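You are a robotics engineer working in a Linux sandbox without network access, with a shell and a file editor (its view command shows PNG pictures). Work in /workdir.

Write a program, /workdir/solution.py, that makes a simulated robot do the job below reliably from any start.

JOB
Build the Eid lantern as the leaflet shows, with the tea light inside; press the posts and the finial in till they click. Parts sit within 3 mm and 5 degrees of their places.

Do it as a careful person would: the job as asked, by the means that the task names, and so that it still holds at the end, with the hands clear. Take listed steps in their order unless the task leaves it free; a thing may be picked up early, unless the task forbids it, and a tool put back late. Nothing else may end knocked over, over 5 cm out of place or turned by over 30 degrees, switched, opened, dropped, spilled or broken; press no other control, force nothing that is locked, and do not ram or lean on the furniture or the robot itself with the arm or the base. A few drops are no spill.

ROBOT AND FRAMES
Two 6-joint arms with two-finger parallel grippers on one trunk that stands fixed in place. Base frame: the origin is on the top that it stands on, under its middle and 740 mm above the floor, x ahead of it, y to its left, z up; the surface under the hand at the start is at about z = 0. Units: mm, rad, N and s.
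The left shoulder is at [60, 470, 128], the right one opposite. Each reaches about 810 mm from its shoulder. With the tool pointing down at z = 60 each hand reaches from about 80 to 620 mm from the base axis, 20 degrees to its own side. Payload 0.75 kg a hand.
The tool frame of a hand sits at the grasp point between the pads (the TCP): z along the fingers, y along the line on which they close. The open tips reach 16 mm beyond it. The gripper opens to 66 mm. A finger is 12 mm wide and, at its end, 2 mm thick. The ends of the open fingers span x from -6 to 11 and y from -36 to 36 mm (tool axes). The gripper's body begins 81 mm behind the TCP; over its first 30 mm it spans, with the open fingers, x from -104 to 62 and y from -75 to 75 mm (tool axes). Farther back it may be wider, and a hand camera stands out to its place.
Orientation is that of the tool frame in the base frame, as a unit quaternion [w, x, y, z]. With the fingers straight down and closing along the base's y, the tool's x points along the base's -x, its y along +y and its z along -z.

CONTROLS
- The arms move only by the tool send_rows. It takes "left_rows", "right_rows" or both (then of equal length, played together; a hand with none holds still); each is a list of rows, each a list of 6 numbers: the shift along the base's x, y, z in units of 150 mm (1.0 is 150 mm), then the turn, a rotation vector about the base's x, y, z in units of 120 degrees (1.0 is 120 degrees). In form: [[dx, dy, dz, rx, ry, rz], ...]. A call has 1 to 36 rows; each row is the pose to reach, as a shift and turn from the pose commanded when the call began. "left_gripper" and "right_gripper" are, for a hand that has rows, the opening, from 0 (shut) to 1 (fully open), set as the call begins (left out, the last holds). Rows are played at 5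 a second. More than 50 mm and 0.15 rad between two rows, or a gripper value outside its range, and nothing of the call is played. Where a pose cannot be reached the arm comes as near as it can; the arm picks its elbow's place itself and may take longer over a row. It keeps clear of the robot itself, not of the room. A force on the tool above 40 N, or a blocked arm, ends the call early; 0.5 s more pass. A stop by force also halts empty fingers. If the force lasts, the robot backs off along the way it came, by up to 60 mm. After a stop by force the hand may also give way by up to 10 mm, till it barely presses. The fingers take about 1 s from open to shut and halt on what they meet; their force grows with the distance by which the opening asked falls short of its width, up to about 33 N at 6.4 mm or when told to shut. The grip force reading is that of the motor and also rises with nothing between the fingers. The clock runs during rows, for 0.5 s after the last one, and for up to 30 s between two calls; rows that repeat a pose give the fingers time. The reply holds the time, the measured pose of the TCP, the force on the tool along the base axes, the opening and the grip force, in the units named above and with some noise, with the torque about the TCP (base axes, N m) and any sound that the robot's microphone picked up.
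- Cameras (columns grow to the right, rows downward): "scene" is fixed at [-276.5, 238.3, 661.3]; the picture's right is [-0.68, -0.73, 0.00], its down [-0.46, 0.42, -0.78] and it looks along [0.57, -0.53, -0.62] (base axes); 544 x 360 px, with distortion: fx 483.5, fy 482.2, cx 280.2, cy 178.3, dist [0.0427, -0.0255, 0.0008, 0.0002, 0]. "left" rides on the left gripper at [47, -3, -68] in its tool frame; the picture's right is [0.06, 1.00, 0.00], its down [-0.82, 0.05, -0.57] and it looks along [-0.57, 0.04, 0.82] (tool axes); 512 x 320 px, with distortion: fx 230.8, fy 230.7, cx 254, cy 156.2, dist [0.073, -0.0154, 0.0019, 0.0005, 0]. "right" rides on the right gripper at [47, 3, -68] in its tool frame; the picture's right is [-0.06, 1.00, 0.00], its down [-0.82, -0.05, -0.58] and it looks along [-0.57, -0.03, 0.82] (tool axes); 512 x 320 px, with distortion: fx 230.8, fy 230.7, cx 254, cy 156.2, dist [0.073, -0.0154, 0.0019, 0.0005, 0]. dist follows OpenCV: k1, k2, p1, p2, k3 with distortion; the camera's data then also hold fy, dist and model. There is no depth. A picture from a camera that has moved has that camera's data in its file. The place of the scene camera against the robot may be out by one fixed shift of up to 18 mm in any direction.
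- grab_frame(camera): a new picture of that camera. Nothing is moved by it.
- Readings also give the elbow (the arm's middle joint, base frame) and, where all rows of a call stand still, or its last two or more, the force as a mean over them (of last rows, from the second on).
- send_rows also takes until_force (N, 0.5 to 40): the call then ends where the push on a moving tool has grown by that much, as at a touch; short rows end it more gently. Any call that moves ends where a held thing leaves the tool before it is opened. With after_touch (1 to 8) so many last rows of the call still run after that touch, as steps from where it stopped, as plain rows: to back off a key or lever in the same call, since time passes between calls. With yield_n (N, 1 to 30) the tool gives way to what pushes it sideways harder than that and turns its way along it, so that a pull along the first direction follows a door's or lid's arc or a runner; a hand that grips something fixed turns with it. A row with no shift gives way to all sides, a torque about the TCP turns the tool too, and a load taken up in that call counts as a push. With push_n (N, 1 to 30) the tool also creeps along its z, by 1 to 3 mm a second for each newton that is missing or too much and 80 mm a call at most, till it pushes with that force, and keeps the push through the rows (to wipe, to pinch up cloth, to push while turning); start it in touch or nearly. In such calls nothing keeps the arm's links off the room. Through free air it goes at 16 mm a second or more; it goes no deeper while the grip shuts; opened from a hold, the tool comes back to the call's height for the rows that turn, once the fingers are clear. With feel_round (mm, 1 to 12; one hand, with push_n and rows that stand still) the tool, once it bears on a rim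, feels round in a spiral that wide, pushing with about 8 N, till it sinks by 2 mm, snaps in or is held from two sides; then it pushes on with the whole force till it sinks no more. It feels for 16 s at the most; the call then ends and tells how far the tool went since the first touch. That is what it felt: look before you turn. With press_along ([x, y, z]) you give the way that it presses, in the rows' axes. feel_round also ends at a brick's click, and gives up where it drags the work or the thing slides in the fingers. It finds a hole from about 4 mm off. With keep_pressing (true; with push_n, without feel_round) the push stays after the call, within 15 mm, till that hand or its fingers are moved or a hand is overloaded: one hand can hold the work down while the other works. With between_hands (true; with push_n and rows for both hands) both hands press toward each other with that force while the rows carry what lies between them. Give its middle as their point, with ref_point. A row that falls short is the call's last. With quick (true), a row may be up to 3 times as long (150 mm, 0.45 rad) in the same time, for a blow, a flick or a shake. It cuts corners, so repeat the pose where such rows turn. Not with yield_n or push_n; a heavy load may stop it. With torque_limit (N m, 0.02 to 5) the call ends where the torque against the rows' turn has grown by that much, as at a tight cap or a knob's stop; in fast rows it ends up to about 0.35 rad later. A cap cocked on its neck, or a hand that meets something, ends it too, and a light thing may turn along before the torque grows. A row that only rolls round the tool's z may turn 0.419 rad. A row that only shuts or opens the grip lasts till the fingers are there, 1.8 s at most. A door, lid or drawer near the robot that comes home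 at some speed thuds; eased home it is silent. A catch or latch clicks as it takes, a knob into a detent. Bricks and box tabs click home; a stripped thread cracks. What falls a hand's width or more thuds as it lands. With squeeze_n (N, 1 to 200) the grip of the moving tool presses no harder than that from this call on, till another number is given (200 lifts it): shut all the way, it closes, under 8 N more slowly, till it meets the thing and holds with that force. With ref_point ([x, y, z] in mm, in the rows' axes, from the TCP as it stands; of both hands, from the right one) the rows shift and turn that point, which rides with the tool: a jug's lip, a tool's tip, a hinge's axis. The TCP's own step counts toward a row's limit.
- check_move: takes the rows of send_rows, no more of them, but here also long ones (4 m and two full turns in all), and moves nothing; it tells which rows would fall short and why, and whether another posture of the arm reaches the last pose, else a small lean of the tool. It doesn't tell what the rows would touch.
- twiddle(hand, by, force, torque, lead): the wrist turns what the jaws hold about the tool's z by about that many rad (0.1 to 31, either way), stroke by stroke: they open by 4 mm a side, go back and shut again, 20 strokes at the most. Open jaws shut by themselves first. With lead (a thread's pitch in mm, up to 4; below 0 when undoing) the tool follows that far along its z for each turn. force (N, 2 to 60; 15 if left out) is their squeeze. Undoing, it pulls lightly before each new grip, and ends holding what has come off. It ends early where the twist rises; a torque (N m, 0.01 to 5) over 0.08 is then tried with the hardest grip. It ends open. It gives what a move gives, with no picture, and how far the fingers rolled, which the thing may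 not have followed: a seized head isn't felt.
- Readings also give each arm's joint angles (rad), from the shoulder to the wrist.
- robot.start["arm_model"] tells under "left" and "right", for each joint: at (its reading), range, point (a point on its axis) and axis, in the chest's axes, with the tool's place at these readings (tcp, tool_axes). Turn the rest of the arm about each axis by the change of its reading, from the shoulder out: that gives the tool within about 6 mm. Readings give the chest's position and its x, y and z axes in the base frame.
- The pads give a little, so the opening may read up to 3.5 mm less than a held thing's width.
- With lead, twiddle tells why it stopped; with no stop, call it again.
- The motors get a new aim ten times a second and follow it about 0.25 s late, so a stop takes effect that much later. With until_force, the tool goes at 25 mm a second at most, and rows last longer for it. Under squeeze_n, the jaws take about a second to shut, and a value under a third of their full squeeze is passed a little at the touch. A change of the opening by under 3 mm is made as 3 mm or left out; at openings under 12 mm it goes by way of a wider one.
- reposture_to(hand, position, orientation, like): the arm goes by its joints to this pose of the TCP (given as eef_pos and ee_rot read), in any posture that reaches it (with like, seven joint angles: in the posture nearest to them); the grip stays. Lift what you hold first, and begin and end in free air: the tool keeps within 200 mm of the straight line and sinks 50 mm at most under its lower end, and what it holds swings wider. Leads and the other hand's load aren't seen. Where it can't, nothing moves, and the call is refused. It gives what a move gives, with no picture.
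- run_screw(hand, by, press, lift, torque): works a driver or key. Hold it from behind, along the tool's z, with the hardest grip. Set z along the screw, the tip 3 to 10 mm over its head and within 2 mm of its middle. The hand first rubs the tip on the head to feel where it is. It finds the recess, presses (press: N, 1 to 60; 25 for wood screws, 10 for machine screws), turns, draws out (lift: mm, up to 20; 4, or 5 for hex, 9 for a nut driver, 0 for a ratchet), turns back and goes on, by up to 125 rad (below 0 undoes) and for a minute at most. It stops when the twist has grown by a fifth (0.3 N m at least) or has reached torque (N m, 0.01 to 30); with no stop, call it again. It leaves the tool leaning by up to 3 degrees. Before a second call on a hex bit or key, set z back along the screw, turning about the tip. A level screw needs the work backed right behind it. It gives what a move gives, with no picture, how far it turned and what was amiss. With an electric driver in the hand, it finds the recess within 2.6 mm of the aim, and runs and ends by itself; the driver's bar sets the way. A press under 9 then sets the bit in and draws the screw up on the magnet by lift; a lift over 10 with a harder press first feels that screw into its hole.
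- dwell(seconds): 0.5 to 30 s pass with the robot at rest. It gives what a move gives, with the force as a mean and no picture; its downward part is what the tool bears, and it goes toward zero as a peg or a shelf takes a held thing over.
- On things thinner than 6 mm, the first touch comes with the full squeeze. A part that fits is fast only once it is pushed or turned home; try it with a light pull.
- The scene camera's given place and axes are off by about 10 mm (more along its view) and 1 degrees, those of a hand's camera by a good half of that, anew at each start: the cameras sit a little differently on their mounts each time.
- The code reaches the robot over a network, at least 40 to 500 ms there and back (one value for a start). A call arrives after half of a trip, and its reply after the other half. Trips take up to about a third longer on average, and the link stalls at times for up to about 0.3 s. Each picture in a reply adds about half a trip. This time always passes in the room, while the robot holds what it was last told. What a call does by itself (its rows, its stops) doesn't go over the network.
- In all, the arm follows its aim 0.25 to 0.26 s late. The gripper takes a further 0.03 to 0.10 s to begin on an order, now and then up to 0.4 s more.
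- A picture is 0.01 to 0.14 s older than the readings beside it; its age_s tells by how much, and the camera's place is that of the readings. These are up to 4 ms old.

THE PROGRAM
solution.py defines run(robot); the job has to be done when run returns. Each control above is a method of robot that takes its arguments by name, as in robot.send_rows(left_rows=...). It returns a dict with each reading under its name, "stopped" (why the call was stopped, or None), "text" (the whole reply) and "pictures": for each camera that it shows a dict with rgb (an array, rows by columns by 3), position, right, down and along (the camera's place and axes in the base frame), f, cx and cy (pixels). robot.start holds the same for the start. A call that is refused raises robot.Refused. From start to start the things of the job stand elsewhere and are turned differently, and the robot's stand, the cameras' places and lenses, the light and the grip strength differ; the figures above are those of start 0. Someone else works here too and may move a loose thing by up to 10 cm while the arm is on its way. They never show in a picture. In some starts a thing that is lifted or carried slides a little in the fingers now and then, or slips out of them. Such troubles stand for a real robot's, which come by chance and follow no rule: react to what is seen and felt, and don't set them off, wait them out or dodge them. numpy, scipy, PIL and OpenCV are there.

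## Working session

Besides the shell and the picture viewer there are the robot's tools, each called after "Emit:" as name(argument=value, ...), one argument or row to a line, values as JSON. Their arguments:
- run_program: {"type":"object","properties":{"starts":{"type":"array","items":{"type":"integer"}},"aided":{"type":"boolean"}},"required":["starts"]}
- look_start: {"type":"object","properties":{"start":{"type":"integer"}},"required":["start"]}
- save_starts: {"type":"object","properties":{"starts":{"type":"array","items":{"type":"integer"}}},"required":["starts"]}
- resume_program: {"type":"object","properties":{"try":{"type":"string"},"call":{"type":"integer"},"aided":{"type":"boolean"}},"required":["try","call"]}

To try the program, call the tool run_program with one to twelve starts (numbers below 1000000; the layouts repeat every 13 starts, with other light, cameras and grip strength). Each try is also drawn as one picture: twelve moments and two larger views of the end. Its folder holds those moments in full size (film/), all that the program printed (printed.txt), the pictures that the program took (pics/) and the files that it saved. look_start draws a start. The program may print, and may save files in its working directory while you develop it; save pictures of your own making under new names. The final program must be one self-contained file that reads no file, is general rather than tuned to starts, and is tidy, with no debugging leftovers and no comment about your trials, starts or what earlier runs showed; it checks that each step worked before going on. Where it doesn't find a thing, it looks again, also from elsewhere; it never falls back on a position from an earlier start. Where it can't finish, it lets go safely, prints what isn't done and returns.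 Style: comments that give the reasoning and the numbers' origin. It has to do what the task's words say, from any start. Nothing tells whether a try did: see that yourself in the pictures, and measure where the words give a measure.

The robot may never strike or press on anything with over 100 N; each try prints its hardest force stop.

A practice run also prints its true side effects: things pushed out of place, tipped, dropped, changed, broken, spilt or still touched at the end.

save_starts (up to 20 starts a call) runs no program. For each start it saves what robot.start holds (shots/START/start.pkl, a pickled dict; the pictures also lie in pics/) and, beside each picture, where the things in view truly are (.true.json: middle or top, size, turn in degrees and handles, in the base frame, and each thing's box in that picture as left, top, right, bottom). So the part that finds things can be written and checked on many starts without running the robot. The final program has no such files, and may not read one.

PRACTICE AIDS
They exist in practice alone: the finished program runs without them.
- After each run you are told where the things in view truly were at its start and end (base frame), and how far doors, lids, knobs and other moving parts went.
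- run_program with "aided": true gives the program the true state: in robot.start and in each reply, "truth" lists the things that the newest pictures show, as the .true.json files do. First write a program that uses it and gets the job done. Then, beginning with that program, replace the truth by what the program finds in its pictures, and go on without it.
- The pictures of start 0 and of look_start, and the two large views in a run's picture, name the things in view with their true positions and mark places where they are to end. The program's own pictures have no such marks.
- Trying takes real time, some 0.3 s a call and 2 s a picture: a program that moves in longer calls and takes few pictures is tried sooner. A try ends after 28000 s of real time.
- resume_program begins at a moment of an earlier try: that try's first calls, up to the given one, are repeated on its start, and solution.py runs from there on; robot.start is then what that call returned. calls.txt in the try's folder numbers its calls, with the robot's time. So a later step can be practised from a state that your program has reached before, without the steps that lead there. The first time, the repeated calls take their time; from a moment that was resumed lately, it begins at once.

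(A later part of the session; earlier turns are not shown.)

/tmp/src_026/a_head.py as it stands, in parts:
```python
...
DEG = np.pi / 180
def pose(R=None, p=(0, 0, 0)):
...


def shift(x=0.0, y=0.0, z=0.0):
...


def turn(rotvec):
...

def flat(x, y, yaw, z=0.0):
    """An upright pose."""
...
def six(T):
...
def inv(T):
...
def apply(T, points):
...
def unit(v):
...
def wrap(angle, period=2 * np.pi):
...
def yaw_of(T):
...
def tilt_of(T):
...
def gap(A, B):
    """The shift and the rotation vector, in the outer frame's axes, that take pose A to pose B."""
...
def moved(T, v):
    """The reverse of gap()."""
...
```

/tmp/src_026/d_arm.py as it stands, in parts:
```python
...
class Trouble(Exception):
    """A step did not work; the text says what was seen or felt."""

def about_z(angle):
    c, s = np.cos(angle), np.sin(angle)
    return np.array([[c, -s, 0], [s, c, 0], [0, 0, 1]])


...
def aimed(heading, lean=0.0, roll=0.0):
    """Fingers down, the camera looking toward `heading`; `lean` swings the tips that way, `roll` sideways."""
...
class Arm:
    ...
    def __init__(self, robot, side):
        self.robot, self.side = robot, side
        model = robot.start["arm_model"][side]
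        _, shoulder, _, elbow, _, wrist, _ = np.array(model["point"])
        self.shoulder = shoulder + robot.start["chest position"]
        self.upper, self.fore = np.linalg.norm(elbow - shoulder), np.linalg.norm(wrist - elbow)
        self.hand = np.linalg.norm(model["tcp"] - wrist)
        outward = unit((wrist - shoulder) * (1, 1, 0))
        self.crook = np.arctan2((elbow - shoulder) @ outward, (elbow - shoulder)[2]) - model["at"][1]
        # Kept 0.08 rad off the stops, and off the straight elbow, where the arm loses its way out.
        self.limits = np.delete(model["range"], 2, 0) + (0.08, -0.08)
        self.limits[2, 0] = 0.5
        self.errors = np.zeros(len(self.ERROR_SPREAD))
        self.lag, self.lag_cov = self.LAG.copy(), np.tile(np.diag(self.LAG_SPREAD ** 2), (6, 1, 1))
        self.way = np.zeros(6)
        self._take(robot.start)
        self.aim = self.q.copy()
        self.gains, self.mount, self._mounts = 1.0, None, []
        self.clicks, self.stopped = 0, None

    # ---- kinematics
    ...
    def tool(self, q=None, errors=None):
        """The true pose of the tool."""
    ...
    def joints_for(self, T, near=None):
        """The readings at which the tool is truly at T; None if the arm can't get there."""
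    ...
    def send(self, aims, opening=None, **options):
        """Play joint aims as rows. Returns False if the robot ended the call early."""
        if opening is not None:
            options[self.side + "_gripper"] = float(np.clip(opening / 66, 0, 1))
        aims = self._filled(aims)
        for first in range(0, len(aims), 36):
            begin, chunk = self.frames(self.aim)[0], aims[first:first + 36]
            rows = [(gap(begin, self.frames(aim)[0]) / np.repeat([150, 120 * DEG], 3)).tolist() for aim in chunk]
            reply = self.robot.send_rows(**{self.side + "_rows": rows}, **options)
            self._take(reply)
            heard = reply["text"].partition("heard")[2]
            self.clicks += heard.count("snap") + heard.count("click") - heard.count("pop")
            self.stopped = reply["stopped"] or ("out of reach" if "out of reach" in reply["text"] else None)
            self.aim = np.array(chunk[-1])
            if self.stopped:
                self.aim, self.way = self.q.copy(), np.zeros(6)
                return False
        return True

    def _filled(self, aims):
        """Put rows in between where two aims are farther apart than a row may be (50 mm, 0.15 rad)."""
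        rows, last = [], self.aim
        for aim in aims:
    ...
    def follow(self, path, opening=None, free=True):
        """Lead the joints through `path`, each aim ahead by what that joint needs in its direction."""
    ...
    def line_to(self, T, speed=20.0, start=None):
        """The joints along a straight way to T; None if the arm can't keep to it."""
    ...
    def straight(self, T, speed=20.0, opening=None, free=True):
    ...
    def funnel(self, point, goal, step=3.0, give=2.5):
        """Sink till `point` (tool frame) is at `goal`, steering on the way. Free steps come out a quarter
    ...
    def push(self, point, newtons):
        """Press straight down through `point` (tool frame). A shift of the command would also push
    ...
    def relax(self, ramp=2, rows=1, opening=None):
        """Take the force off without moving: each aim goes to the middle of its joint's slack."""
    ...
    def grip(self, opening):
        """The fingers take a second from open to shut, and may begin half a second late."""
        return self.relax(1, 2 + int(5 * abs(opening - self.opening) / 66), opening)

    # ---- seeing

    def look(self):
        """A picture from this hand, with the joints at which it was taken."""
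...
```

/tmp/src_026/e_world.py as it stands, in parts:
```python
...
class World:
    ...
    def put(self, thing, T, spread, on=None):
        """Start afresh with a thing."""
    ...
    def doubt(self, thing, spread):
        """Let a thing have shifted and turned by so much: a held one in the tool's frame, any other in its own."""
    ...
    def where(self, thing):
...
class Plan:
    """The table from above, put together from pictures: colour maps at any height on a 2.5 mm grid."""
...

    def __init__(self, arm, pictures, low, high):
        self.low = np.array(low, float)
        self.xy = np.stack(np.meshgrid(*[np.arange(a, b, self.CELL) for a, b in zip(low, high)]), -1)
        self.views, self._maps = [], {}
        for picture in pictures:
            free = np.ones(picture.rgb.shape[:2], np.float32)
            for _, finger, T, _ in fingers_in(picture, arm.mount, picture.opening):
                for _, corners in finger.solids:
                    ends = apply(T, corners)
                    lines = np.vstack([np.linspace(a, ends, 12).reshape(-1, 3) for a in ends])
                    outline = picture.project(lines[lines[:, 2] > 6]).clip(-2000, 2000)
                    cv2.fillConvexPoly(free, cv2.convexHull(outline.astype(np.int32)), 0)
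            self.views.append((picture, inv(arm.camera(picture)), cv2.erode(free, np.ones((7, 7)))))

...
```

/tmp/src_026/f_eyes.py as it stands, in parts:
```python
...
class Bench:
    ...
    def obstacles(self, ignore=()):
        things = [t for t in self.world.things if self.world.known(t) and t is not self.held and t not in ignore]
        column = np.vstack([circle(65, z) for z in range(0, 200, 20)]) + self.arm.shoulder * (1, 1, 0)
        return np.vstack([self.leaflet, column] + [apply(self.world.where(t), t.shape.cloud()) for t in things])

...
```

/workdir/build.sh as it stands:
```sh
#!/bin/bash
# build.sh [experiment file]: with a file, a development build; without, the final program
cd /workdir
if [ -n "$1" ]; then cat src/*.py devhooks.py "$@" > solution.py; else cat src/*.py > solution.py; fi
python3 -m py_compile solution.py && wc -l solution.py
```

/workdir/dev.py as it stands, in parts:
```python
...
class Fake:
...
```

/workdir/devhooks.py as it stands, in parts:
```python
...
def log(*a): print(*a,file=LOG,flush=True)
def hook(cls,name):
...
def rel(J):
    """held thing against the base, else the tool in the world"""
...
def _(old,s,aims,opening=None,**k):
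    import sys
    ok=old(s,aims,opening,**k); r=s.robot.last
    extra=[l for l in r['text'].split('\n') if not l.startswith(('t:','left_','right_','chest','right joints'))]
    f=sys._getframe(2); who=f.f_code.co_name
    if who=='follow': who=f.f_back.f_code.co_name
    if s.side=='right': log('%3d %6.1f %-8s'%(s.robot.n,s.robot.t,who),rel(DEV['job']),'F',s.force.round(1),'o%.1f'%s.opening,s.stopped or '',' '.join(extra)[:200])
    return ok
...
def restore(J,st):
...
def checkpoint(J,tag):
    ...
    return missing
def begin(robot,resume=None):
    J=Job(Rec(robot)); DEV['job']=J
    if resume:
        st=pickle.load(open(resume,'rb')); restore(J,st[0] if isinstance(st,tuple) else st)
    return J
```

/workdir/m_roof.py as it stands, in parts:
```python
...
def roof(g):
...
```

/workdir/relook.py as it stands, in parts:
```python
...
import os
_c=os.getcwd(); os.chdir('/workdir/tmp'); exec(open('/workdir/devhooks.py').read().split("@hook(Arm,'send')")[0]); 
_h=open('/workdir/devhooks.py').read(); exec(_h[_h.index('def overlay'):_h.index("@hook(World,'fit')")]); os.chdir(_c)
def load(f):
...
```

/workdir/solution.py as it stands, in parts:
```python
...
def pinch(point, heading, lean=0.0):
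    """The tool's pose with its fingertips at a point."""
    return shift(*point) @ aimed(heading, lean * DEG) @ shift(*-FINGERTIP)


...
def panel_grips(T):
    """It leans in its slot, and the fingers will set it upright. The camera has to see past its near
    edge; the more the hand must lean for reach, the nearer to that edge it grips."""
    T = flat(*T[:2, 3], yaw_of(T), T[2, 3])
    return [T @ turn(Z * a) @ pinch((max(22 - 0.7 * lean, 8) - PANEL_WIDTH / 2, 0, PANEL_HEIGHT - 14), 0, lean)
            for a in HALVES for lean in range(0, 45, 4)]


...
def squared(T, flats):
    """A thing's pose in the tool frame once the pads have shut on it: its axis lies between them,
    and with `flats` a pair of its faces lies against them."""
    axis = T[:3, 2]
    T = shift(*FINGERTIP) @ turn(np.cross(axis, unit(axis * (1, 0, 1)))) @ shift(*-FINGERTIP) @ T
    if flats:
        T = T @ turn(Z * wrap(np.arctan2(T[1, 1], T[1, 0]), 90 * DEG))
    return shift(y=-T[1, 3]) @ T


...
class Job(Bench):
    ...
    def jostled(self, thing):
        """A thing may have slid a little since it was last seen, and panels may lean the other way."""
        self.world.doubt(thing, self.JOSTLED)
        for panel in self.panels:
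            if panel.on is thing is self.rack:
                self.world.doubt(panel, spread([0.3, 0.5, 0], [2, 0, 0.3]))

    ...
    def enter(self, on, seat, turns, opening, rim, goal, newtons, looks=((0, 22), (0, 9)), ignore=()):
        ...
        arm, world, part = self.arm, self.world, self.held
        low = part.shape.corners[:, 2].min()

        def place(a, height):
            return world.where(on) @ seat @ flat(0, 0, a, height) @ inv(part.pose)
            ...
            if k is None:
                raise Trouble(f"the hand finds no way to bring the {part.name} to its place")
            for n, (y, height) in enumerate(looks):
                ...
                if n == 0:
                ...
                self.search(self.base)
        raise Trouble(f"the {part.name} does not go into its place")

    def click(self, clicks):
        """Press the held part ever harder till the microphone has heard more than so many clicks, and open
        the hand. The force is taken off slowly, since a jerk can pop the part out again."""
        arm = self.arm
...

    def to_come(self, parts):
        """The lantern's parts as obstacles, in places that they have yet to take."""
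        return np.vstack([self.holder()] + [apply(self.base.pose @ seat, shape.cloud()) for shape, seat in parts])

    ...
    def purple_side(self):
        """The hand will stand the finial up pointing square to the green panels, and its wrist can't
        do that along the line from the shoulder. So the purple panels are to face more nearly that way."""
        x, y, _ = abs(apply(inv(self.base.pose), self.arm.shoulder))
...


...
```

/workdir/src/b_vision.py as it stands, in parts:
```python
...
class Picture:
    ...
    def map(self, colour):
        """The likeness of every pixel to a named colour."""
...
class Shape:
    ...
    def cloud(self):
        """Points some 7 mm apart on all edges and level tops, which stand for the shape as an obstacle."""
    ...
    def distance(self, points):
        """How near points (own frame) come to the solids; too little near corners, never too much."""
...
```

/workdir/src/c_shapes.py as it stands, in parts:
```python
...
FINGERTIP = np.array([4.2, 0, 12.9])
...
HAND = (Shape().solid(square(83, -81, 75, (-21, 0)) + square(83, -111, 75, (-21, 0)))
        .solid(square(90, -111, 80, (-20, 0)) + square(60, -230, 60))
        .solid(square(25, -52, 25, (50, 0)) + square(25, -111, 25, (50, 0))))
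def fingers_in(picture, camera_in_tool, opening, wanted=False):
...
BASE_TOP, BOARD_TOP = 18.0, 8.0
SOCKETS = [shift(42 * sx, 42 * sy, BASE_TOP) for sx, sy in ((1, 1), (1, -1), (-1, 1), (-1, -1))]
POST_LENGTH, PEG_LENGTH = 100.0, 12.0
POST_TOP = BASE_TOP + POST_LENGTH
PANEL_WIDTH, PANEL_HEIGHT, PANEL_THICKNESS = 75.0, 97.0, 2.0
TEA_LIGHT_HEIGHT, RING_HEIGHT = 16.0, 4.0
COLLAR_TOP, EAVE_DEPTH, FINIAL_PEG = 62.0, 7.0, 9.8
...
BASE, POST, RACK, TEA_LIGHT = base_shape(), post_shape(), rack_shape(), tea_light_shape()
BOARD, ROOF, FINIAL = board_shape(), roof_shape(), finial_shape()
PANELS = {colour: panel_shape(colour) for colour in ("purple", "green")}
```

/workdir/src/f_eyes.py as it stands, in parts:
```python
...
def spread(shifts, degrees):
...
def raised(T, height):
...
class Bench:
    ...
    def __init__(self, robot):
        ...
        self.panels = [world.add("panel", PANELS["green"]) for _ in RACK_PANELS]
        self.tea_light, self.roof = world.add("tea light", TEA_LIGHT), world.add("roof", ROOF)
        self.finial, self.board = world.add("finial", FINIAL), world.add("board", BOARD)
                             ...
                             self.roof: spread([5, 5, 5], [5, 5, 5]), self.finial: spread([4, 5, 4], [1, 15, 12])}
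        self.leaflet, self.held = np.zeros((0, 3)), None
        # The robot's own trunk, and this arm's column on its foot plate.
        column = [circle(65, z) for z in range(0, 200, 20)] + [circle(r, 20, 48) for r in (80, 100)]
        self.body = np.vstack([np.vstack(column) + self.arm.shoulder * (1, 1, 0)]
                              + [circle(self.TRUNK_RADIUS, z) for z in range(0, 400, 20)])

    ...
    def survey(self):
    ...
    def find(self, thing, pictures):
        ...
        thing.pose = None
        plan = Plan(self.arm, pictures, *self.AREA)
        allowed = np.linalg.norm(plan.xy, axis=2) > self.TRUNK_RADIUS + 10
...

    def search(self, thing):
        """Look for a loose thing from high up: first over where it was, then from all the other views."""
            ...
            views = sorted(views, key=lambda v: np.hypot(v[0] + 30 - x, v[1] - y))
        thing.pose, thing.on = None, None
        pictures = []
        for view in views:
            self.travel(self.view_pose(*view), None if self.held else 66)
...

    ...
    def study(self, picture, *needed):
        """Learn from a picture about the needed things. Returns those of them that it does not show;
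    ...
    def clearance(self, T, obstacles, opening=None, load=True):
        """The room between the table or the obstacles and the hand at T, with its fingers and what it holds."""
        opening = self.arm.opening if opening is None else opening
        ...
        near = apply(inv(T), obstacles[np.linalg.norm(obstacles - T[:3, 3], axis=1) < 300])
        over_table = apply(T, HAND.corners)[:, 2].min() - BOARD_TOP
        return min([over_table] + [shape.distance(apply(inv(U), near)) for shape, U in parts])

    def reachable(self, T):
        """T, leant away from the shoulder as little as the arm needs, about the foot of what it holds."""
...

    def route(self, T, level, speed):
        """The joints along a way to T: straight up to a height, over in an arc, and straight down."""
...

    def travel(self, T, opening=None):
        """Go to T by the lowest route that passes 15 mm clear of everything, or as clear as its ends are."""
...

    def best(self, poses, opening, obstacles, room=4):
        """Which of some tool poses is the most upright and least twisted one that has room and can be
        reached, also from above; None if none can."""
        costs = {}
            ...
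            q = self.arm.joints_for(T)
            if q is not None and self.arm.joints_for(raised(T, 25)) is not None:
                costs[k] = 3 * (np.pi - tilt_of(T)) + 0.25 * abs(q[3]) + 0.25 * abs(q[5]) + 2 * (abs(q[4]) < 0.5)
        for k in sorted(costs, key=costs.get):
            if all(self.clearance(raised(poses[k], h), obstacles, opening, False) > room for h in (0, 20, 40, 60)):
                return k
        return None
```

```bash
cd /workdir && cat > src/g_job.py <<'E'


# ---------------------------------------------------------------- grips and seats

QUARTERS = np.arange(4) * 90 * DEG
HALVES = QUARTERS[::2]
ALL_ROUND = np.arange(24) * 15 * DEG


class Grip:
    """How a part is taken: its width between the pads, their opening on the way to it, and a function
    that lists the tool's poses for the part's pose. Grips are deep, since a part may slide down."""

    def __init__(self, width, opening, poses):
        self.width, self.opening, self.poses = width, opening, poses


class Seat:
    """A part's pose on another thing, the turns about its z that are as good, and the height above it
    at which a near miss leaves the part."""

    def __init__(self, on, T, turns, rim):
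        self.on, self.pose, self.turns, self.rim = on, T, turns, rim


def pinch(point, heading, lean=0.0):
    """The tool's pose with its fingertips at a point."""
    return shift(*point) @ aimed(heading, lean * DEG) @ shift(*-FINGERTIP)


def post_poses(T):
    return [T @ pinch((0, 0, POST_LENGTH - 25), heading, lean) for heading in QUARTERS for lean in range(0, 25, 4)]


def panel_poses(T):
    """It leans in its slot, and the fingers will set it upright. The camera has to see past its near
    edge; the more the hand must lean for reach, the nearer to that edge it grips."""
    T = flat(*T[:2, 3], yaw_of(T), T[2, 3])
    return [T @ turn(Z * a) @ pinch((max(22 - 0.7 * lean, 10) - PANEL_WIDTH / 2, 0, PANEL_HEIGHT - 20), 0, lean)
            for a in HALVES for lean in range(0, 45, 4)]


def tea_light_poses(T, headings=ALL_ROUND, leans=(0,), height=RING_HEIGHT):
    """As low on its wall as the ring will let the fingertips go."""
    return [pinch(T[:3, 3] + (height + abs(lean) / 10) * Z, heading, lean) @ shift(x=1.5)
            for heading in headings for lean in leans]


def roof_poses(T):
    return [T @ pinch((0, 0, COLLAR_TOP - 16), heading, lean) for heading in QUARTERS for lean in (0, 8, 16, 24)]


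def finial_poses(T, leans=(32,), ways=(np.pi,), rolls=(0, 14, -14)):
    """High on the barrel, with the tips 5 mm past its axis. It has to be stood up by a quarter turn, so
    the hand leans a third of that toward the peg, and will lean the rest the other way over the roof."""
    x, y, z = apply(T, (0, 0, 12))
    along = flat(x, y, np.arctan2(T[1, 2], T[0, 2]), z)
    return [along @ turn(X * roll * DEG) @ pinch((0, 0, 0), way, lean) @ shift(z=5)
            for way in ways for lean in leans for roll in rolls]


POST_GRIP, PANEL_GRIP, ROOF_GRIP = Grip(16, 36, post_poses), Grip(2, 20, panel_poses), Grip(28, 50, roof_poses)
TEA_LIGHT_GRIP, FINIAL_GRIP = Grip(38, 62, tea_light_poses), Grip(18, 27, finial_poses)
# For fetching them out of a tight spot, any grip will do.
TEA_LIGHT_ANYHOW = Grip(38, 56, lambda T: tea_light_poses(T, leans=(0, 12, -12, 24, -24, 36)))
FINIAL_ANYHOW = Grip(18, 27, lambda T: finial_poses(T, range(-30, 31, 15), HALVES, range(-28, 29, 14)))


def squared(T, flats):
    """A thing's pose in the tool frame once the pads have shut on it: its axis lies between them,
    and with `flats` a pair of its faces lies against them."""
    axis = T[:3, 2]
    T = shift(*FINGERTIP) @ turn(np.cross(axis, unit(axis * (1, 0, 1)))) @ shift(*-FINGERTIP) @ T
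    if flats:
        T = T @ turn(Z * wrap(np.arctan2(T[1, 1], T[1, 0]), 90 * DEG))
    return shift(y=-T[1, 3]) @ T


# ---------------------------------------------------------------- taking parts and putting them down

class Handling(Bench):
    JOSTLED = spread([1.5, 1.5, 0], [0, 0, 0.8])
    IN_GRIP = spread([1, 0.5, 1], [1, 1.5, 0.5])
    CREEP = spread([0.3, 0.05, 0.5], [0.05, 0.3, 0.05])
    SLID = spread([2, 0.3, 2.5], [1, 5, 3])

    def see(self, *things):
        """Learn from a new picture. Returns those of the things that it does not show."""
        picture = self.arm.look()
        if self.held:
            self.follow_slide(picture)
        return self.study(picture, *things)

    def follow_slide(self, picture):
        """The held part may have slid down in the fingers. Its long edges would hide that from a plain
        fit, so lower places are tried, and one is taken if clearly more of its edges fit there."""
        part, world = self.held, self.world
        world.doubt(part, self.CREEP)
        best, cov, fit = part.pose, world.cov.copy(), world.fit(picture, [part])
        share, count, kept = fit.shares[part] + 0.06, fit.counts[part], part.pose
        for drop in (2, 8, 14):
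            world.put(part, shift(*-drop * self.arm.tool()[2, :3]) @ kept, self.SLID, self.arm)
            fit = world.fit(picture, [part])
            if fit.shares[part] > share and fit.counts[part] > 0.6 * count and fit.shows(part):
                best, share = moved(part.pose, fit.x[-6:]), fit.shares[part]
        part.pose, world.cov = best, cov
        if best is not kept:
            world.doubt(part, self.IN_GRIP)

    def jostled(self, thing):
        """A thing may have slid a little since it was last seen, and panels may lean the other way."""
        self.world.doubt(thing, self.JOSTLED)
        for panel in self.panels:
            if panel.on is thing is self.rack:
                self.world.doubt(panel, spread([0.3, 0.5, 0], [2, 0, 0.3]))

    def over(self, seat, height, a=0.0):
        return self.world.where(seat.on) @ seat.pose @ flat(0, 0, a, height)

    def way_to(self, part, grip, T, seat=None, ignore=(), more=(), room=4):
        """Which of a grip's poses is best for a part at T, and lets the hand reach the seat; None if none."""
        obstacles, poses = self.obstacles([part, *ignore]), grip.poses(T)

        def reaches_seat(k):
            ends = [self.over(seat, seat.rim, a) @ inv(T) @ poses[k] for a in seat.turns]
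            return self.best(ends, grip.width, obstacles, 6, 40) is not None
        # What it lies on is no obstacle, as the grips are made to stay just clear of that.
        under = (np.linalg.norm(obstacles[:, :2] - T[:2, 3], axis=1) < 6) & (obstacles[:, 2] < T[2, 3] + 5)
        standing = obstacles[obstacles[:, 2] > obstacles[under, 2].max(initial=0) + 1]
        return self.best(poses, grip.opening, np.vstack([standing, *more]), room, suits=seat and reaches_seat)

    def pick(self, part, grip, seat=None, ignore=()):
        """Take a part and lift it clear."""
        arm, world, root = self.arm, self.world, part.root()
        for _ in range(4):
            k = self.way_to(part, grip, world.where(part), seat, ignore)
            if k is None:
                raise Trouble(f"the hand finds no way to take the {part.name}")

            def above(height):
                return self.reachable(raised(grip.poses(world.where(part))[k], height))
            self.travel(above(60), grip.opening)
            self.jostled(root)
            if any(self.see(root, part) or not arm.straight(above(height)) for height in (20, 0)):
                self.search(root)
                continue
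            arm.grip(0)
            # The pads give, so the opening reads up to 3.5 mm short; on nothing they read 0.
            if max(grip.width - 4.5, 0.4) < arm.opening < grip.width + 2:
                self.home = Seat(self.rack, part.pose, HALVES, 13) if root is self.rack else None
                T = squared(inv(arm.tool()) @ world.where(part), part in self.posts + self.panels)
                world.put(part, T, self.IN_GRIP, arm)
                self.held = part
                around = apply(inv(world.where(part)), self.obstacles())
                lift = next(h for h in range(22, 400, 10) if part.shape.distance(around - h * world.where(part)[2, :3]) > 6)
                arm.straight(self.reachable(raised(arm.tool(), lift)), 10, free=False)
                return
            arm.grip(grip.opening)
        raise Trouble(f"the {part.name} could not be gripped")

    def let_go(self, T, on, opening, play):
        """Open and rise. The part is then thought to be at T on what carries it, give or take `play`."""
        part, self.held = self.held, None
        if self.arm.opening < opening - 3:
            self.arm.relax()
            self.arm.grip(opening)
        self.world.put(part, T, play, on)
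        self.rise(45)
        self.jostled(self.base)

    def set_down(self, grip, ignore=(), more=()):
        """Put the held part on the nearest free spot where there will be ample room to take it by `grip`."""
        arm, part, obstacles = self.arm, self.held, self.obstacles()
        here, radius = self.world.where(part)[:2, 3], np.abs(part.shape.corners).max() + 15
        spots = [np.array([x, y]) for x in range(130, 520, 25) for y in range(-600, -80, 25)]
        for spot in sorted(spots, key=lambda p: np.linalg.norm(p - here)):
            inward = arm.shoulder[:2] - spot
            near = obstacles[np.linalg.norm(obstacles[:, :2] - spot, axis=1) < radius, 2]
            # It has to be the bare table, or the bare board.
            if not 220 < np.linalg.norm(inward) < 490 or (np.abs(near - BOARD_TOP) > 0.2).any():
                continue
            lies = [flat(*spot, np.arctan2(inward[1], inward[0]) + a, near.max(initial=0)) @ part.shape.rest
                    for a in ALL_ROUND[::2]]
            k = self.best([T @ inv(part.pose) for T in lies], grip.opening, obstacles[obstacles[:, 2] > BOARD_TOP + 1],
                          suits=lambda k: self.way_to(part, grip, lies[k], None, ignore, more, 15) is not None)
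            if k is not None:
                self.travel(raised(lies[k] @ inv(part.pose), 25))
                self.see(part)
                arm.straight(raised(lies[k] @ inv(part.pose), 8), 10)
                arm.funnel(part.pose[:3, 3], lies[k][:3, 3] - 3 * Z)
                return self.let_go(lies[k], None, grip.opening, self.sweep_spread[part])
        raise Trouble(f"there is no free spot for the {part.name}")

    def hover(self, seat, a, looks):
        """Bring the held part over its seat by way of some (sideways, height) looks. Returns what they miss."""
        for n, (y, height) in enumerate(looks):
            T = self.over(seat, seat.rim + height, a) @ inv(self.held.pose)
            if y:
                views = [T @ shift(abs(y) / 4, y * share) for share in (1, 0.8, 0.6)]
                self.travel(next((U for U in views if self.arm.joints_for(U) is not None), self.reachable(views[0])))
            elif n:
                self.arm.straight(T, 10)
            else:
                self.travel(T)
            if not n:
                self.jostled(seat.on.root())
            missing = self.see(seat.on, self.held)
            if missing:
                return missing
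        if y:
            self.travel(self.over(seat, seat.rim + 25, a) @ inv(self.held.pose))
            self.arm.straight(self.over(seat, seat.rim + 10, a) @ inv(self.held.pose), 10)
        return []

    def enter(self, seat, opening, goal, newtons, looks=((0, 22), (0, 9)), ignore=()):
        """Lower the held part to `goal` mm above its seat and press lightly. It is in once a picture shows
        it clearly below the rim; else it is tried again, also a little aside. Returns the turn that was used."""
        arm, world, part = self.arm, self.world, self.held
        low = part.shape.corners[:, 2].min()
        for aside in (0, 0, 0.5, -0.5, 0, 1, -1):
            ends = [self.over(seat, seat.rim, a) @ inv(part.pose) for a in seat.turns]
            k = self.best(ends, opening, self.obstacles(ignore), 2.5)
            if k is None:
                raise Trouble(f"the hand finds no way to bring the {part.name} to its place")
            missing = self.hover(seat, seat.turns[k], looks)
            if seat.on in missing:
                self.search(seat.on.root())
            if missing:
                continue
            tip = apply(part.pose, (0, 0, low))
            for height, give in ((seat.rim + 1.5, 6), (goal, 2.5)):
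                arm.funnel(tip, apply(self.over(seat, height + low), (0, aside, 0)), 2.5, give)
            if newtons:
                arm.push(tip, newtons)
            world.doubt(part, self.IN_GRIP)
            self.jostled(seat.on.root())
            self.see(part) if part is self.roof else self.see(seat.on, part)
            if (inv(self.over(seat, 0)) @ world.where(part))[2, 3] < max(seat.rim - 3.5, (seat.rim + goal) / 2):
                return seat.turns[k]
            arm.relax()
            arm.straight(raised(arm.tool(), 15), 10, free=False)
        raise Trouble(f"the {part.name} does not go into its place")

    def click(self, clicks):
        """Press the held part ever harder till the microphone has heard more than so many clicks, and open
        the hand. The force is taken off slowly, since a jerk can pop the part out again."""
        arm, part = self.arm, self.held
        for _ in range(3):
            for newtons in range(12, 31, 4):
                if arm.clicks <= clicks:
                    arm.push(part.pose[:3, 3], newtons)
            arm.relax(10)
            arm.grip(36)
            if arm.clicks > clicks:
                return
            # The fingers may have borne on what is under the part, so they take it higher up.
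            place = self.world.where(part)
            arm.straight(raised(arm.tool(), 3), 10)
            arm.grip(0)
            part.pose = inv(arm.tool()) @ place
        self.let_go(place, None, 36, self.SLID)
        raise Trouble(f"the {part.name} does not click")

    def sits(self, part, seat, views):
        """Whether the first of these views that shows a part shows it within 2.5 mm and 3 degrees of its seat."""
        for T in map(self.reachable, views):
            if self.arm.joints_for(T) is not None:
                self.travel(T)
                if not self.see(self.base, part):
                    off = inv(seat.pose) @ part.pose
                    return np.linalg.norm(off[:3, 3]) < 2.5 and tilt_of(off) < 3 * DEG
        raise Lost(part)


# ---------------------------------------------------------------- the job

class Job(Handling):
    FAST = spread([0.1] * 3, [0.1, 0.1, 0.3])
    ROOF_SEAT = shift(z=POST_TOP - EAVE_DEPTH)

    def to_come(self, parts):
        """The lantern's parts as obstacles, in places that they have yet to take."""
        return [apply(self.base.pose @ seat, shape.cloud()) for shape, seat in parts]

    def free(self, part, grip, anyhow, gone, coming, room):
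        """Move a small part aside if the hand won't be able to take it when its turn comes."""
        if self.way_to(part, grip, self.world.where(part), None, gone, coming, room) is None:
            self.pick(part, anyhow)
            self.set_down(grip, gone, coming)
        return True

    def free_tea_light(self, room=12):
        posts = self.to_come([(POST, socket) for socket in SOCKETS])
        return self.free(self.tea_light, TEA_LIGHT_GRIP, TEA_LIGHT_ANYHOW, self.posts, posts, room)

    def free_finial(self, room=12):
        lantern = self.to_come([(POST, socket) for socket in SOCKETS] + [(ROOF, self.ROOF_SEAT)])
        gone = [self.tea_light, self.roof] + self.posts + self.panels
        return self.free(self.finial, FINIAL_GRIP, FINIAL_ANYHOW, gone, lantern, room)

    def set_post(self, post, socket):
        seat = Seat(self.base, socket, QUARTERS, PEG_LENGTH)
        self.pick(post, POST_GRIP, seat)
        clicks = self.arm.clicks
        self.enter(seat, 36, 5, 8)
        self.click(clicks)
        self.let_go(socket, self.base, 36, self.FAST)
        return True

    def set_tea_light(self):
        """Square to the base, the hand's body passes between the posts."""
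        light, seat = self.tea_light, Seat(self.base, shift(z=BASE_TOP), QUARTERS, RING_HEIGHT)
        if light.on is self.base:
            square_on = Grip(38, 52, lambda T: tea_light_poses(T, yaw_of(self.base.pose) + QUARTERS, height=9))
            self.pick(light, square_on, ignore=self.posts)
        else:
            self.free_tea_light(4)
            self.pick(light, TEA_LIGHT_GRIP)
        # It is round, so it is counted as turned the way that the hand holds it.
        light.pose = light.pose @ turn(Z * -yaw_of(aimed(0) @ light.pose))
        self.enter(seat, 44, 0.5, 3, ignore=self.posts + [self.base])
        self.let_go(seat.pose, self.base, 45, spread([1, 1, 2], [3, 3, 0.01]))
        return self.sits(light, seat, [raised(self.arm.tool(), h) for h in (0, 40)])

    def set_panel(self, panel, side):
        arm, world = self.arm, self.world
        seat = Seat(self.base, turn(Z * side) @ shift(y=42, z=BASE_TOP), HALVES, POST_LENGTH)
        self.pick(panel, PANEL_GRIP, seat)
        a = self.enter(seat, 2, POST_LENGTH - 8, 0)
        # It goes down till it stands, or till the fingers are about to meet a post.
        posts = np.vstack([apply(world.where(post), POST.cloud()) for post in self.posts])
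        lowest = next(h for h in range(0, 200, 2)
                      if self.clearance(self.over(seat, h, a) @ inv(panel.pose), posts, load=False) > 1)
        arm.funnel(panel.pose[:3, 3], self.over(seat, lowest + 1)[:3, 3], 15, 6)
        self.let_go(seat.pose, self.base, 16, spread([0.3, 0.3, 3], [0.2, 0.2, 0.2]))
        # Its height shows only from the side.
        across = self.over(seat, 0)[:3, 1]
        return self.sits(panel, seat, [shift(*across * way) @ arm.tool() for way in (-70, 70, -45, 45)])

    def set_roof(self):
        """The roof hides the lantern from the hand's camera, so that is looked at from both sides."""
        seat = Seat(self.base, self.ROOF_SEAT, QUARTERS, EAVE_DEPTH)
        self.pick(self.roof, ROOF_GRIP, seat)
        self.enter(seat, 50, 0, 4, ((110, 35), (-110, 35)))
        self.let_go(seat.pose, self.base, 44, spread([1.5, 1.5, 2.5], [2, 2, 1.5]))
        return self.sits(self.roof, seat, [self.arm.tool() @ shift(y=way) for way in (125, -125, 90, -90)])

    def set_finial(self, purple):
        seat = Seat(self.roof, turn(Z * (purple + 90 * DEG)) @ shift(z=COLLAR_TOP), HALVES, FINIAL_PEG)
        self.free_finial(4)
        self.pick(self.finial, FINIAL_GRIP, seat)
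        self.world.doubt(self.finial, spread([0, 0, 0], [4, 1, 2]))
        clicks = self.arm.clicks
        self.enter(seat, 20, 3, 5)
        self.click(clicks)
        self.let_go(seat.pose, self.roof, 36, self.FAST)
        return True

    def purple_side(self):
        """The hand will stand the finial up pointing square to the green panels, and its wrist can't
        do that along the line from the shoulder. So the purple panels are to face more nearly that way."""
        x, y, _ = abs(apply(inv(self.base.pose), self.arm.shoulder))
        return 0.0 if y > x else 90 * DEG

    def steps(self):
        """The leaflet's steps in its order, as (name, function, arguments)."""
        purple = self.purple_side()
        panels = sorted(self.panels, key=lambda panel: panel.shape is not PANELS["purple"])
        return ([("room for the tea light", self.free_tea_light, ()), ("room for the finial", self.free_finial, ())]
                + [("post", self.set_post, pair) for pair in zip(self.posts, SOCKETS)]
                + [("tea light", self.set_tea_light, ())]
                + [(panel.name, self.set_panel, (panel, purple + side)) for panel, side in zip(panels, QUARTERS[[0, 2, 1, 3]])]
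                + [("roof", self.set_roof, ()), ("finial", self.set_finial, (purple,))])

    def do(self, name, step, arguments):
        """Repeat a step till it reports success, finding a part again that was lost on the way."""
        for _ in range(4):
            try:
                if step(*arguments):
                    return
            except Lost as lost:
                part, self.held = lost.part or self.held, None
                self.search(part)
        raise Trouble(f"the {name} does not stay in its place")
E
python3 - <<'E'
def edit(p,*pairs):
    s=open(p).read()
    for a,b in pairs:
        assert s.count(a)==1,(p,s.count(a),a)
        s=s.replace(a,b)
    open(p,'w').write(s)
edit('/workdir/src/d_arm.py',
('''def about_z(angle):''','''class Lost(Trouble):
    """A part has left the fingers, or is not seen where it was put."""

    def __init__(self, part=None):
        super().__init__("a part was lost on the way")
        self.part = part


def about_z(angle):'''),
('''        self.clicks, self.stopped = 0, None
''','''        self.clicks, self.stopped, self.holding = 0, None, 0
'''),
('''np.clip(opening / 66, 0, 1))
''','''np.clip(opening / 66, 0, 1))
            self.holding = 0
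'''),
('''                self.aim, self.way = self.q.copy(), np.zeros(6)
                return False
''','''                self.aim, self.way = self.q.copy(), np.zeros(6)
            if self.opening < self.holding / 3:
                self.holding = 0
                raise Lost()
            if self.stopped:
                return False
'''),
('''        return self.relax(1, 2 + int(5 * abs(opening - self.opening) / 66), opening)
''','''        self.relax(1, 2 + int(5 * abs(opening - self.opening) / 66), opening)
        self.holding = 0 if opening else self.opening
'''))
edit('/workdir/src/f_eyes.py',
('''range(0, 400, 20)])''','''range(0, 200, 20)])'''),
('''        self.leaflet, self.held = np.zeros((0, 3)), None
''','''        self.leaflet, self.held, self.home = np.zeros((0, 3)), None, None
'''),
('''        thing.pose, thing.on = None, None
        pictures = []
''','''        self.rise(200 - self.arm.tool()[2, 3])
        thing.pose, thing.on = None, None
        pictures = []
'''),
('''    def route(self''','''    def rise(self, height):
        """Straight up by so much, or by as much of it as the arm can."""
        for h in np.arange(height, 0, -10):
            path = self.arm.line_to(self.reachable(raised(self.arm.tool(), h)))
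            if path:
                self.arm.follow(path)
                return

    def route(self'''),
('''    def best(self, poses, opening, obstacles, room=4):
        """Which of some tool poses is the most upright and least twisted one that has room and can be
        reached, also from above; None if none can."""''','''    def best(self, poses, opening, obstacles, room=4, headroom=25, suits=None):
        """Which of some tool poses is the most upright and least twisted one that has room, can be
        reached, also from above, and `suits` what is to follow; None if there is none."""'''),
('''raised(T, 25)) is not None:''','''raised(T, headroom)) is not None:'''),
('''            if all(self.clearance(raised(poses[k], h), obstacles, opening, False) > room for h in (0, 20, 40, 60)):
                return k
''','''            if all(self.clearance(raised(poses[k], h), obstacles, opening, False) > room for h in (0, 20, 40, 60)):
                if suits is None or suits(k):
                    return k
'''))
edit('/workdir/devhooks.py',
('''    ok=old(s,aims,opening,**k); r=s.robot.last
''','''    try: ok=old(s,aims,opening,**k)
    except Lost:
        log('%3d %6.1f !! LOST'%(s.robot.n,s.robot.t),DEV['job'].held and DEV['job'].held.name,rel(DEV['job']),'o%.1f'%s.opening,s.stopped,s.robot.last['text'].partition('heard')[2][:40]); raise
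    r=s.robot.last
'''),
('''def begin(''','''@hook(Handling,'follow_slide')
def _(old,s,pic):
    a=s.held.pose; old(s,pic)
    if s.held.pose is not a: log('%3d   !! SLIDE'%s.robot.n,s.held.name,gap(a,s.held.pose)*[1,1,1,57.3,57.3,57.3])
@hook(Bench,'search')
def _(old,s,thing,*a,**k):
    log('%3d   !! SEARCH'%s.robot.n,thing.name); r=old(s,thing,*a,**k); log('   found',thing.name,six(s.world.where(thing))*[1,1,1,57.3,57.3,57.3]); return r
@hook(Handling,'sits')
def _(old,s,part,seat,*a,**k):
    ok=old(s,part,seat,*a,**k); log('  seated' if ok else '  !! NOT seated',part.name,six(inv(seat.pose)@part.pose)*[1,1,1,57.3,57.3,57.3]); return ok
def begin('''))
E
cat > x_all.py <<'E'
def run(robot):
    J=begin(robot)
    try:
        J.survey(); checkpoint(J,'survey')
        for n,(name,step,args) in enumerate(J.steps()):
            J.do(name,step,args); checkpoint(J,'%02d'%n)
    except Exception as e:
        log(traceback.format_exc()); print('FAILED',repr(e))
E
./build.sh x_all.py
```

```text
1776 solution.py
```

```bash
cd /workdir && cat > ed.py <<'E'
def edit(p,*pairs):
    p='/workdir/'+p; s=open(p).read()
    for a,b in pairs:
        assert s.count(a)==1,(p,s.count(a),a)
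        s=s.replace(a,b)
    open(p,'w').write(s)
E
python3 - <<'E'
from ed import edit
edit('src/g_job.py',
('''        part, self.held = self.held, None
        if self.arm.opening < opening - 3:
            self.arm.relax()
            self.arm.grip(opening)
        self.world.put(part, T, play, on)
''','''        if self.arm.opening < opening - 3:
            self.arm.relax()
            self.arm.grip(opening)
        self.world.put(self.held, T, play, on)
        self.held = None
'''),('obstacles, 6, 40)','obstacles, 6, 30)'))
edit('src/e_world.py',
('def __init__(self, arm, pictures, low, high):','def __init__(self, arm, pictures, low, high, held=None):'),
('''            for _, finger, T, _ in fingers_in(picture, arm.mount, picture.opening):
                for _, corners in finger.solids:
''','''            in_view = [item[1:3] for item in fingers_in(picture, arm.mount, picture.opening)]
            for shape, T in in_view + ([(held.shape, inv(arm.mount) @ held.pose)] if held else []):
                for _, corners in shape.solids:
'''))
edit('src/f_eyes.py',('Plan(self.arm, pictures, *self.AREA)','Plan(self.arm, pictures, *self.AREA, self.held)'))
E
./build.sh x_all.py
cat > /tmp/t.py <<'E'
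import sys,time; sys.path.insert(0,'/workdir')
from relook import *
import glob
for r in sorted(glob.glob('runs/02[56]_start*'),key=lambda r:int(r.split('start')[1])):
    n=int(r.split('start')[1]); J=Job(Fake(n)); st=pickle.load(open(r+'/cp_survey.pkl','rb')); st['arm']['holding']=0; restore(J,st)
    t=time.time(); W=J.world; out=[]
    posts = J.to_come([(POST, s) for s in SOCKETS]); lantern=posts+J.to_come([(ROOF,J.ROOF_SEAT)]); gone=[J.tea_light,J.roof]+J.posts+J.panels
    out.append(('tea',J.way_to(J.tea_light,TEA_LIGHT_GRIP,J.tea_light.pose,None,J.posts,posts,12),J.way_to(J.tea_light,TEA_LIGHT_ANYHOW,J.tea_light.pose)))
    out.append(('fin',J.way_to(J.finial,FINIAL_GRIP,J.finial.pose,None,gone,lantern,12),J.way_to(J.finial,FINIAL_ANYHOW,J.finial.pose)))
    out.append([ (lambda k: k if k is None else k%7*4)(J.way_to(p,POST_GRIP,W.where(p),Seat(J.base,s,QUARTERS,12))) for p,s in zip(J.posts,SOCKETS)])
    pan=sorted(J.panels,key=lambda p:p.shape is not PANELS['purple'])
    out.append([ (lambda k: k if k is None else k%12*4)(J.way_to(p,PANEL_GRIP,W.where(p),Seat(J.base,turn(Z*(J.purple_side()+a))@shift(y=42,z=18),HALVES,100),J.posts)) for p,a in zip(pan,QUARTERS[[0,2,1,3]])])
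    out.append(J.way_to(J.roof,ROOF_GRIP,J.roof.pose,Seat(J.base,J.ROOF_SEAT,QUARTERS,7))%4*8)
    print(n,out,'%.1fs'%(time.time()-t))
E
python3 /tmp/t.py
```

```text
1777 solution.py
1 [('tea', None, 108), ('fin', 0, 12), [0, 0, 0, 0], [0, 8, 0, 12], 0] 1.4s
2 [('tea', 0, 12), ('fin', None, 12), [0, 0, 0, 0], [0, 12, 0, 28], 0] 1.4s
3 [('tea', 23, 138), ('fin', None, 37), [0, 0, 0, 0], [0, 0, 0, 8], 0] 1.3s
4 [('tea', 23, 138), ('fin', None, None), [0, 0, 0, 0], [0, 0, 0, 4], 8] 1.2s
5 [('tea', None, 30), ('fin', None, 7), [0, 0, 0, 0], [0, 0, 0, 0], 0] 1.1s
6 [('tea', 5, 30), ('fin', None, 12), [0, 4, 0, 0], [0, 4, 0, 8], 0] 1.2s
7 [('tea', None, 24), ('fin', None, 12), [0, 0, 0, 0], [0, 0, 0, 0], 0] 1.2s
8 [('tea', None, 18), ('fin', None, 37), [0, 0, 0, 0], [0, 0, 0, 0], 0] 1.2s
9 [('tea', 3, 12), ('fin', None, 12), [0, 0, 0, 0], [0, 0, 0, 0], 8] 1.4s
10 [('tea', 2, 12), ('fin', None, 7), [0, 0, 0, 0], [0, 0, 0, 0], 0] 1.4s
11 [('tea', None, None), ('fin', None, 12), [0, 0, 0, 0], [0, 0, 0, 0], 0] 1.5s
12 [('tea', 6, 36), ('fin', None, 37), [0, 0, 0, 0], [0, 0, 0, 0], 0] 1.3s
```

```bash
cd /workdir && python3 - <<'E'
from ed import edit
edit('src/f_eyes.py',
('''        """The room between the table or the obstacles and the hand at T, with its fingers and what it holds."""''',
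 '''        """The room between the obstacles and the hand at T, with its fingers and what it holds."""'''),
('''        over_table = apply(T, HAND.corners)[:, 2].min() - BOARD_TOP
        return min([over_table] + [shape.distance(apply(inv(U), near)) for shape, U in parts])
''','''        if apply(T, HAND.corners)[:, 2].min() < BOARD_TOP + 4:
            return -99
        return min(shape.distance(apply(inv(U), near)) for shape, U in parts)
'''))
edit('src/g_job.py',
('''            k = self.way_to(part, grip, world.where(part), seat, ignore)
            if k is None:
''','''            # Where room is scarce, less will do; last of all a fingertip may come down on the board's edge.
            ways = (self.way_to(part, grip, world.where(part), seat, [*ignore, *also], room=room)
                    for room, also in ((4, []), (1.5, []), (1.5, [self.board])))
            k = next((k for k in ways if k is not None), None)
            if k is None:
'''))
E
sed -i 's/J.way_to(J.finial,FINIAL_ANYHOW,J.finial.pose)/[J.way_to(J.finial,FINIAL_ANYHOW,J.finial.pose,room=r) for r in (4,1.5)]/' /tmp/t.py; ./build.sh x_all.py; python3 /tmp/t.py | cut -c1-70
```

```text
1781 solution.py
1 [('tea', None, 108), ('fin', 0, [12, 12]), [0, 0, 0, 0], [0, 8, 0, 1
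2 [('tea', 0, 12), ('fin', None, [12, 12]), [0, 0, 0, 0], [0, 12, 0, 2
3 [('tea', 23, 138), ('fin', None, [37, 37]), [0, 0, 0, 0], [0, 0, 0, 
4 [('tea', 23, 138), ('fin', None, [None, None]), [0, 0, 0, 0], [0, 0,
5 [('tea', None, 30), ('fin', 0, [7, 7]), [0, 0, 0, 0], [0, 0, 0, 0], 
6 [('tea', 5, 30), ('fin', None, [12, 12]), [0, 4, 0, 0], [0, 4, 0, 8]
7 [('tea', None, 24), ('fin', None, [12, 12]), [0, 0, 0, 0], [0, 0, 0,
8 [('tea', None, 18), ('fin', None, [37, 37]), [0, 0, 0, 0], [0, 0, 0,
9 [('tea', 3, 12), ('fin', None, [12, 12]), [0, 0, 0, 0], [0, 0, 0, 0]
10 [('tea', 2, 12), ('fin', None, [7, 7]), [0, 0, 0, 0], [0, 0, 0, 0],
11 [('tea', None, None), ('fin', None, [12, 12]), [0, 0, 0, 0], [0, 0,
12 [('tea', 6, 36), ('fin', None, [37, 37]), [0, 0, 0, 0], [0, 0, 0, 0
```

```bash
cd /workdir && cat > /tmp/t2.py <<'E'
import sys,time; sys.path.insert(0,'/workdir')
from relook import *
J=Job(Fake(4)); st=pickle.load(open('runs/025_start4/cp_survey.pkl','rb')); st['arm']['holding']=0; restore(J,st)
T=J.finial.pose; print(six(T),six(J.board.pose), apply(inv(J.board.pose),T[:3,3]))
for k,P in enumerate(FINIAL_ANYHOW.poses(T)):
    if J.arm.joints_for(P) is None: continue
    b=apply(J.board.pose,BOARD.cloud())
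    print(k,'%.1f %.1f'%(J.clearance(P,J.body,27),J.clearance(P,b[b[:,2]>1],27)),end=' | ')
E
python3 /tmp/t2.py; python3 sheet.py /tmp/s.png 2 0.8 runs/025_start4/fit_014.jpg runs/025_start4/fit_016.jpg
```

```text
[ 190.34 -475.73    7.7     1.57    0.45    0.62] [ 321.55 -409.88   -0.      0.      0.     -1.58] [  67.57 -130.33    7.7 ]
0 -99.0 -99.0 | 1 -99.0 -99.0 | 2 19.0 0.0 | 3 -99.0 -99.0 | 4 -99.0 -99.0 | 5 19.9 -5.4 | 6 10.9 -1.2 | 7 4.8 -0.1 | 8 0.7 0.0 | 9 -2.9 1.7 | 10 14.1 -5.2 | 11 -0.4 -1.3 | 12 -14.8 -0.2 | 13 -25.8 0.0 | 14 -29.0 1.2 | 15 7.2 -5.2 | 16 -10.1 -1.1 | 17 -31.8 -0.4 | 18 -50.4 -0.3 | 20 -99.0 -99.0 | 21 -17.1 -0.8 | 22 -39.5 -0.9 | 25 -99.0 -99.0 | 26 -99.0 -99.0 | 27 -39.5 -1.3 | 30 -2.6 -5.2 | 31 -13.1 -1.3 | 32 -37.7 -1.0 | 33 -51.7 -0.1 | 35 6.8 -5.4 | 36 -12.4 -1.2 | 37 -27.0 -0.2 | 38 -43.6 0.5 | 39 -51.6 1.2 | 40 16.6 -4.9 | 41 -6.0 -1.2 | 42 -16.8 -0.1 | 44 -26.8 1.7 | 45 -99.0 -99.0 | 46 9.9 -1.6 | 47 -2.3 0.0 | 49 -99.0 -99.0 | 
```

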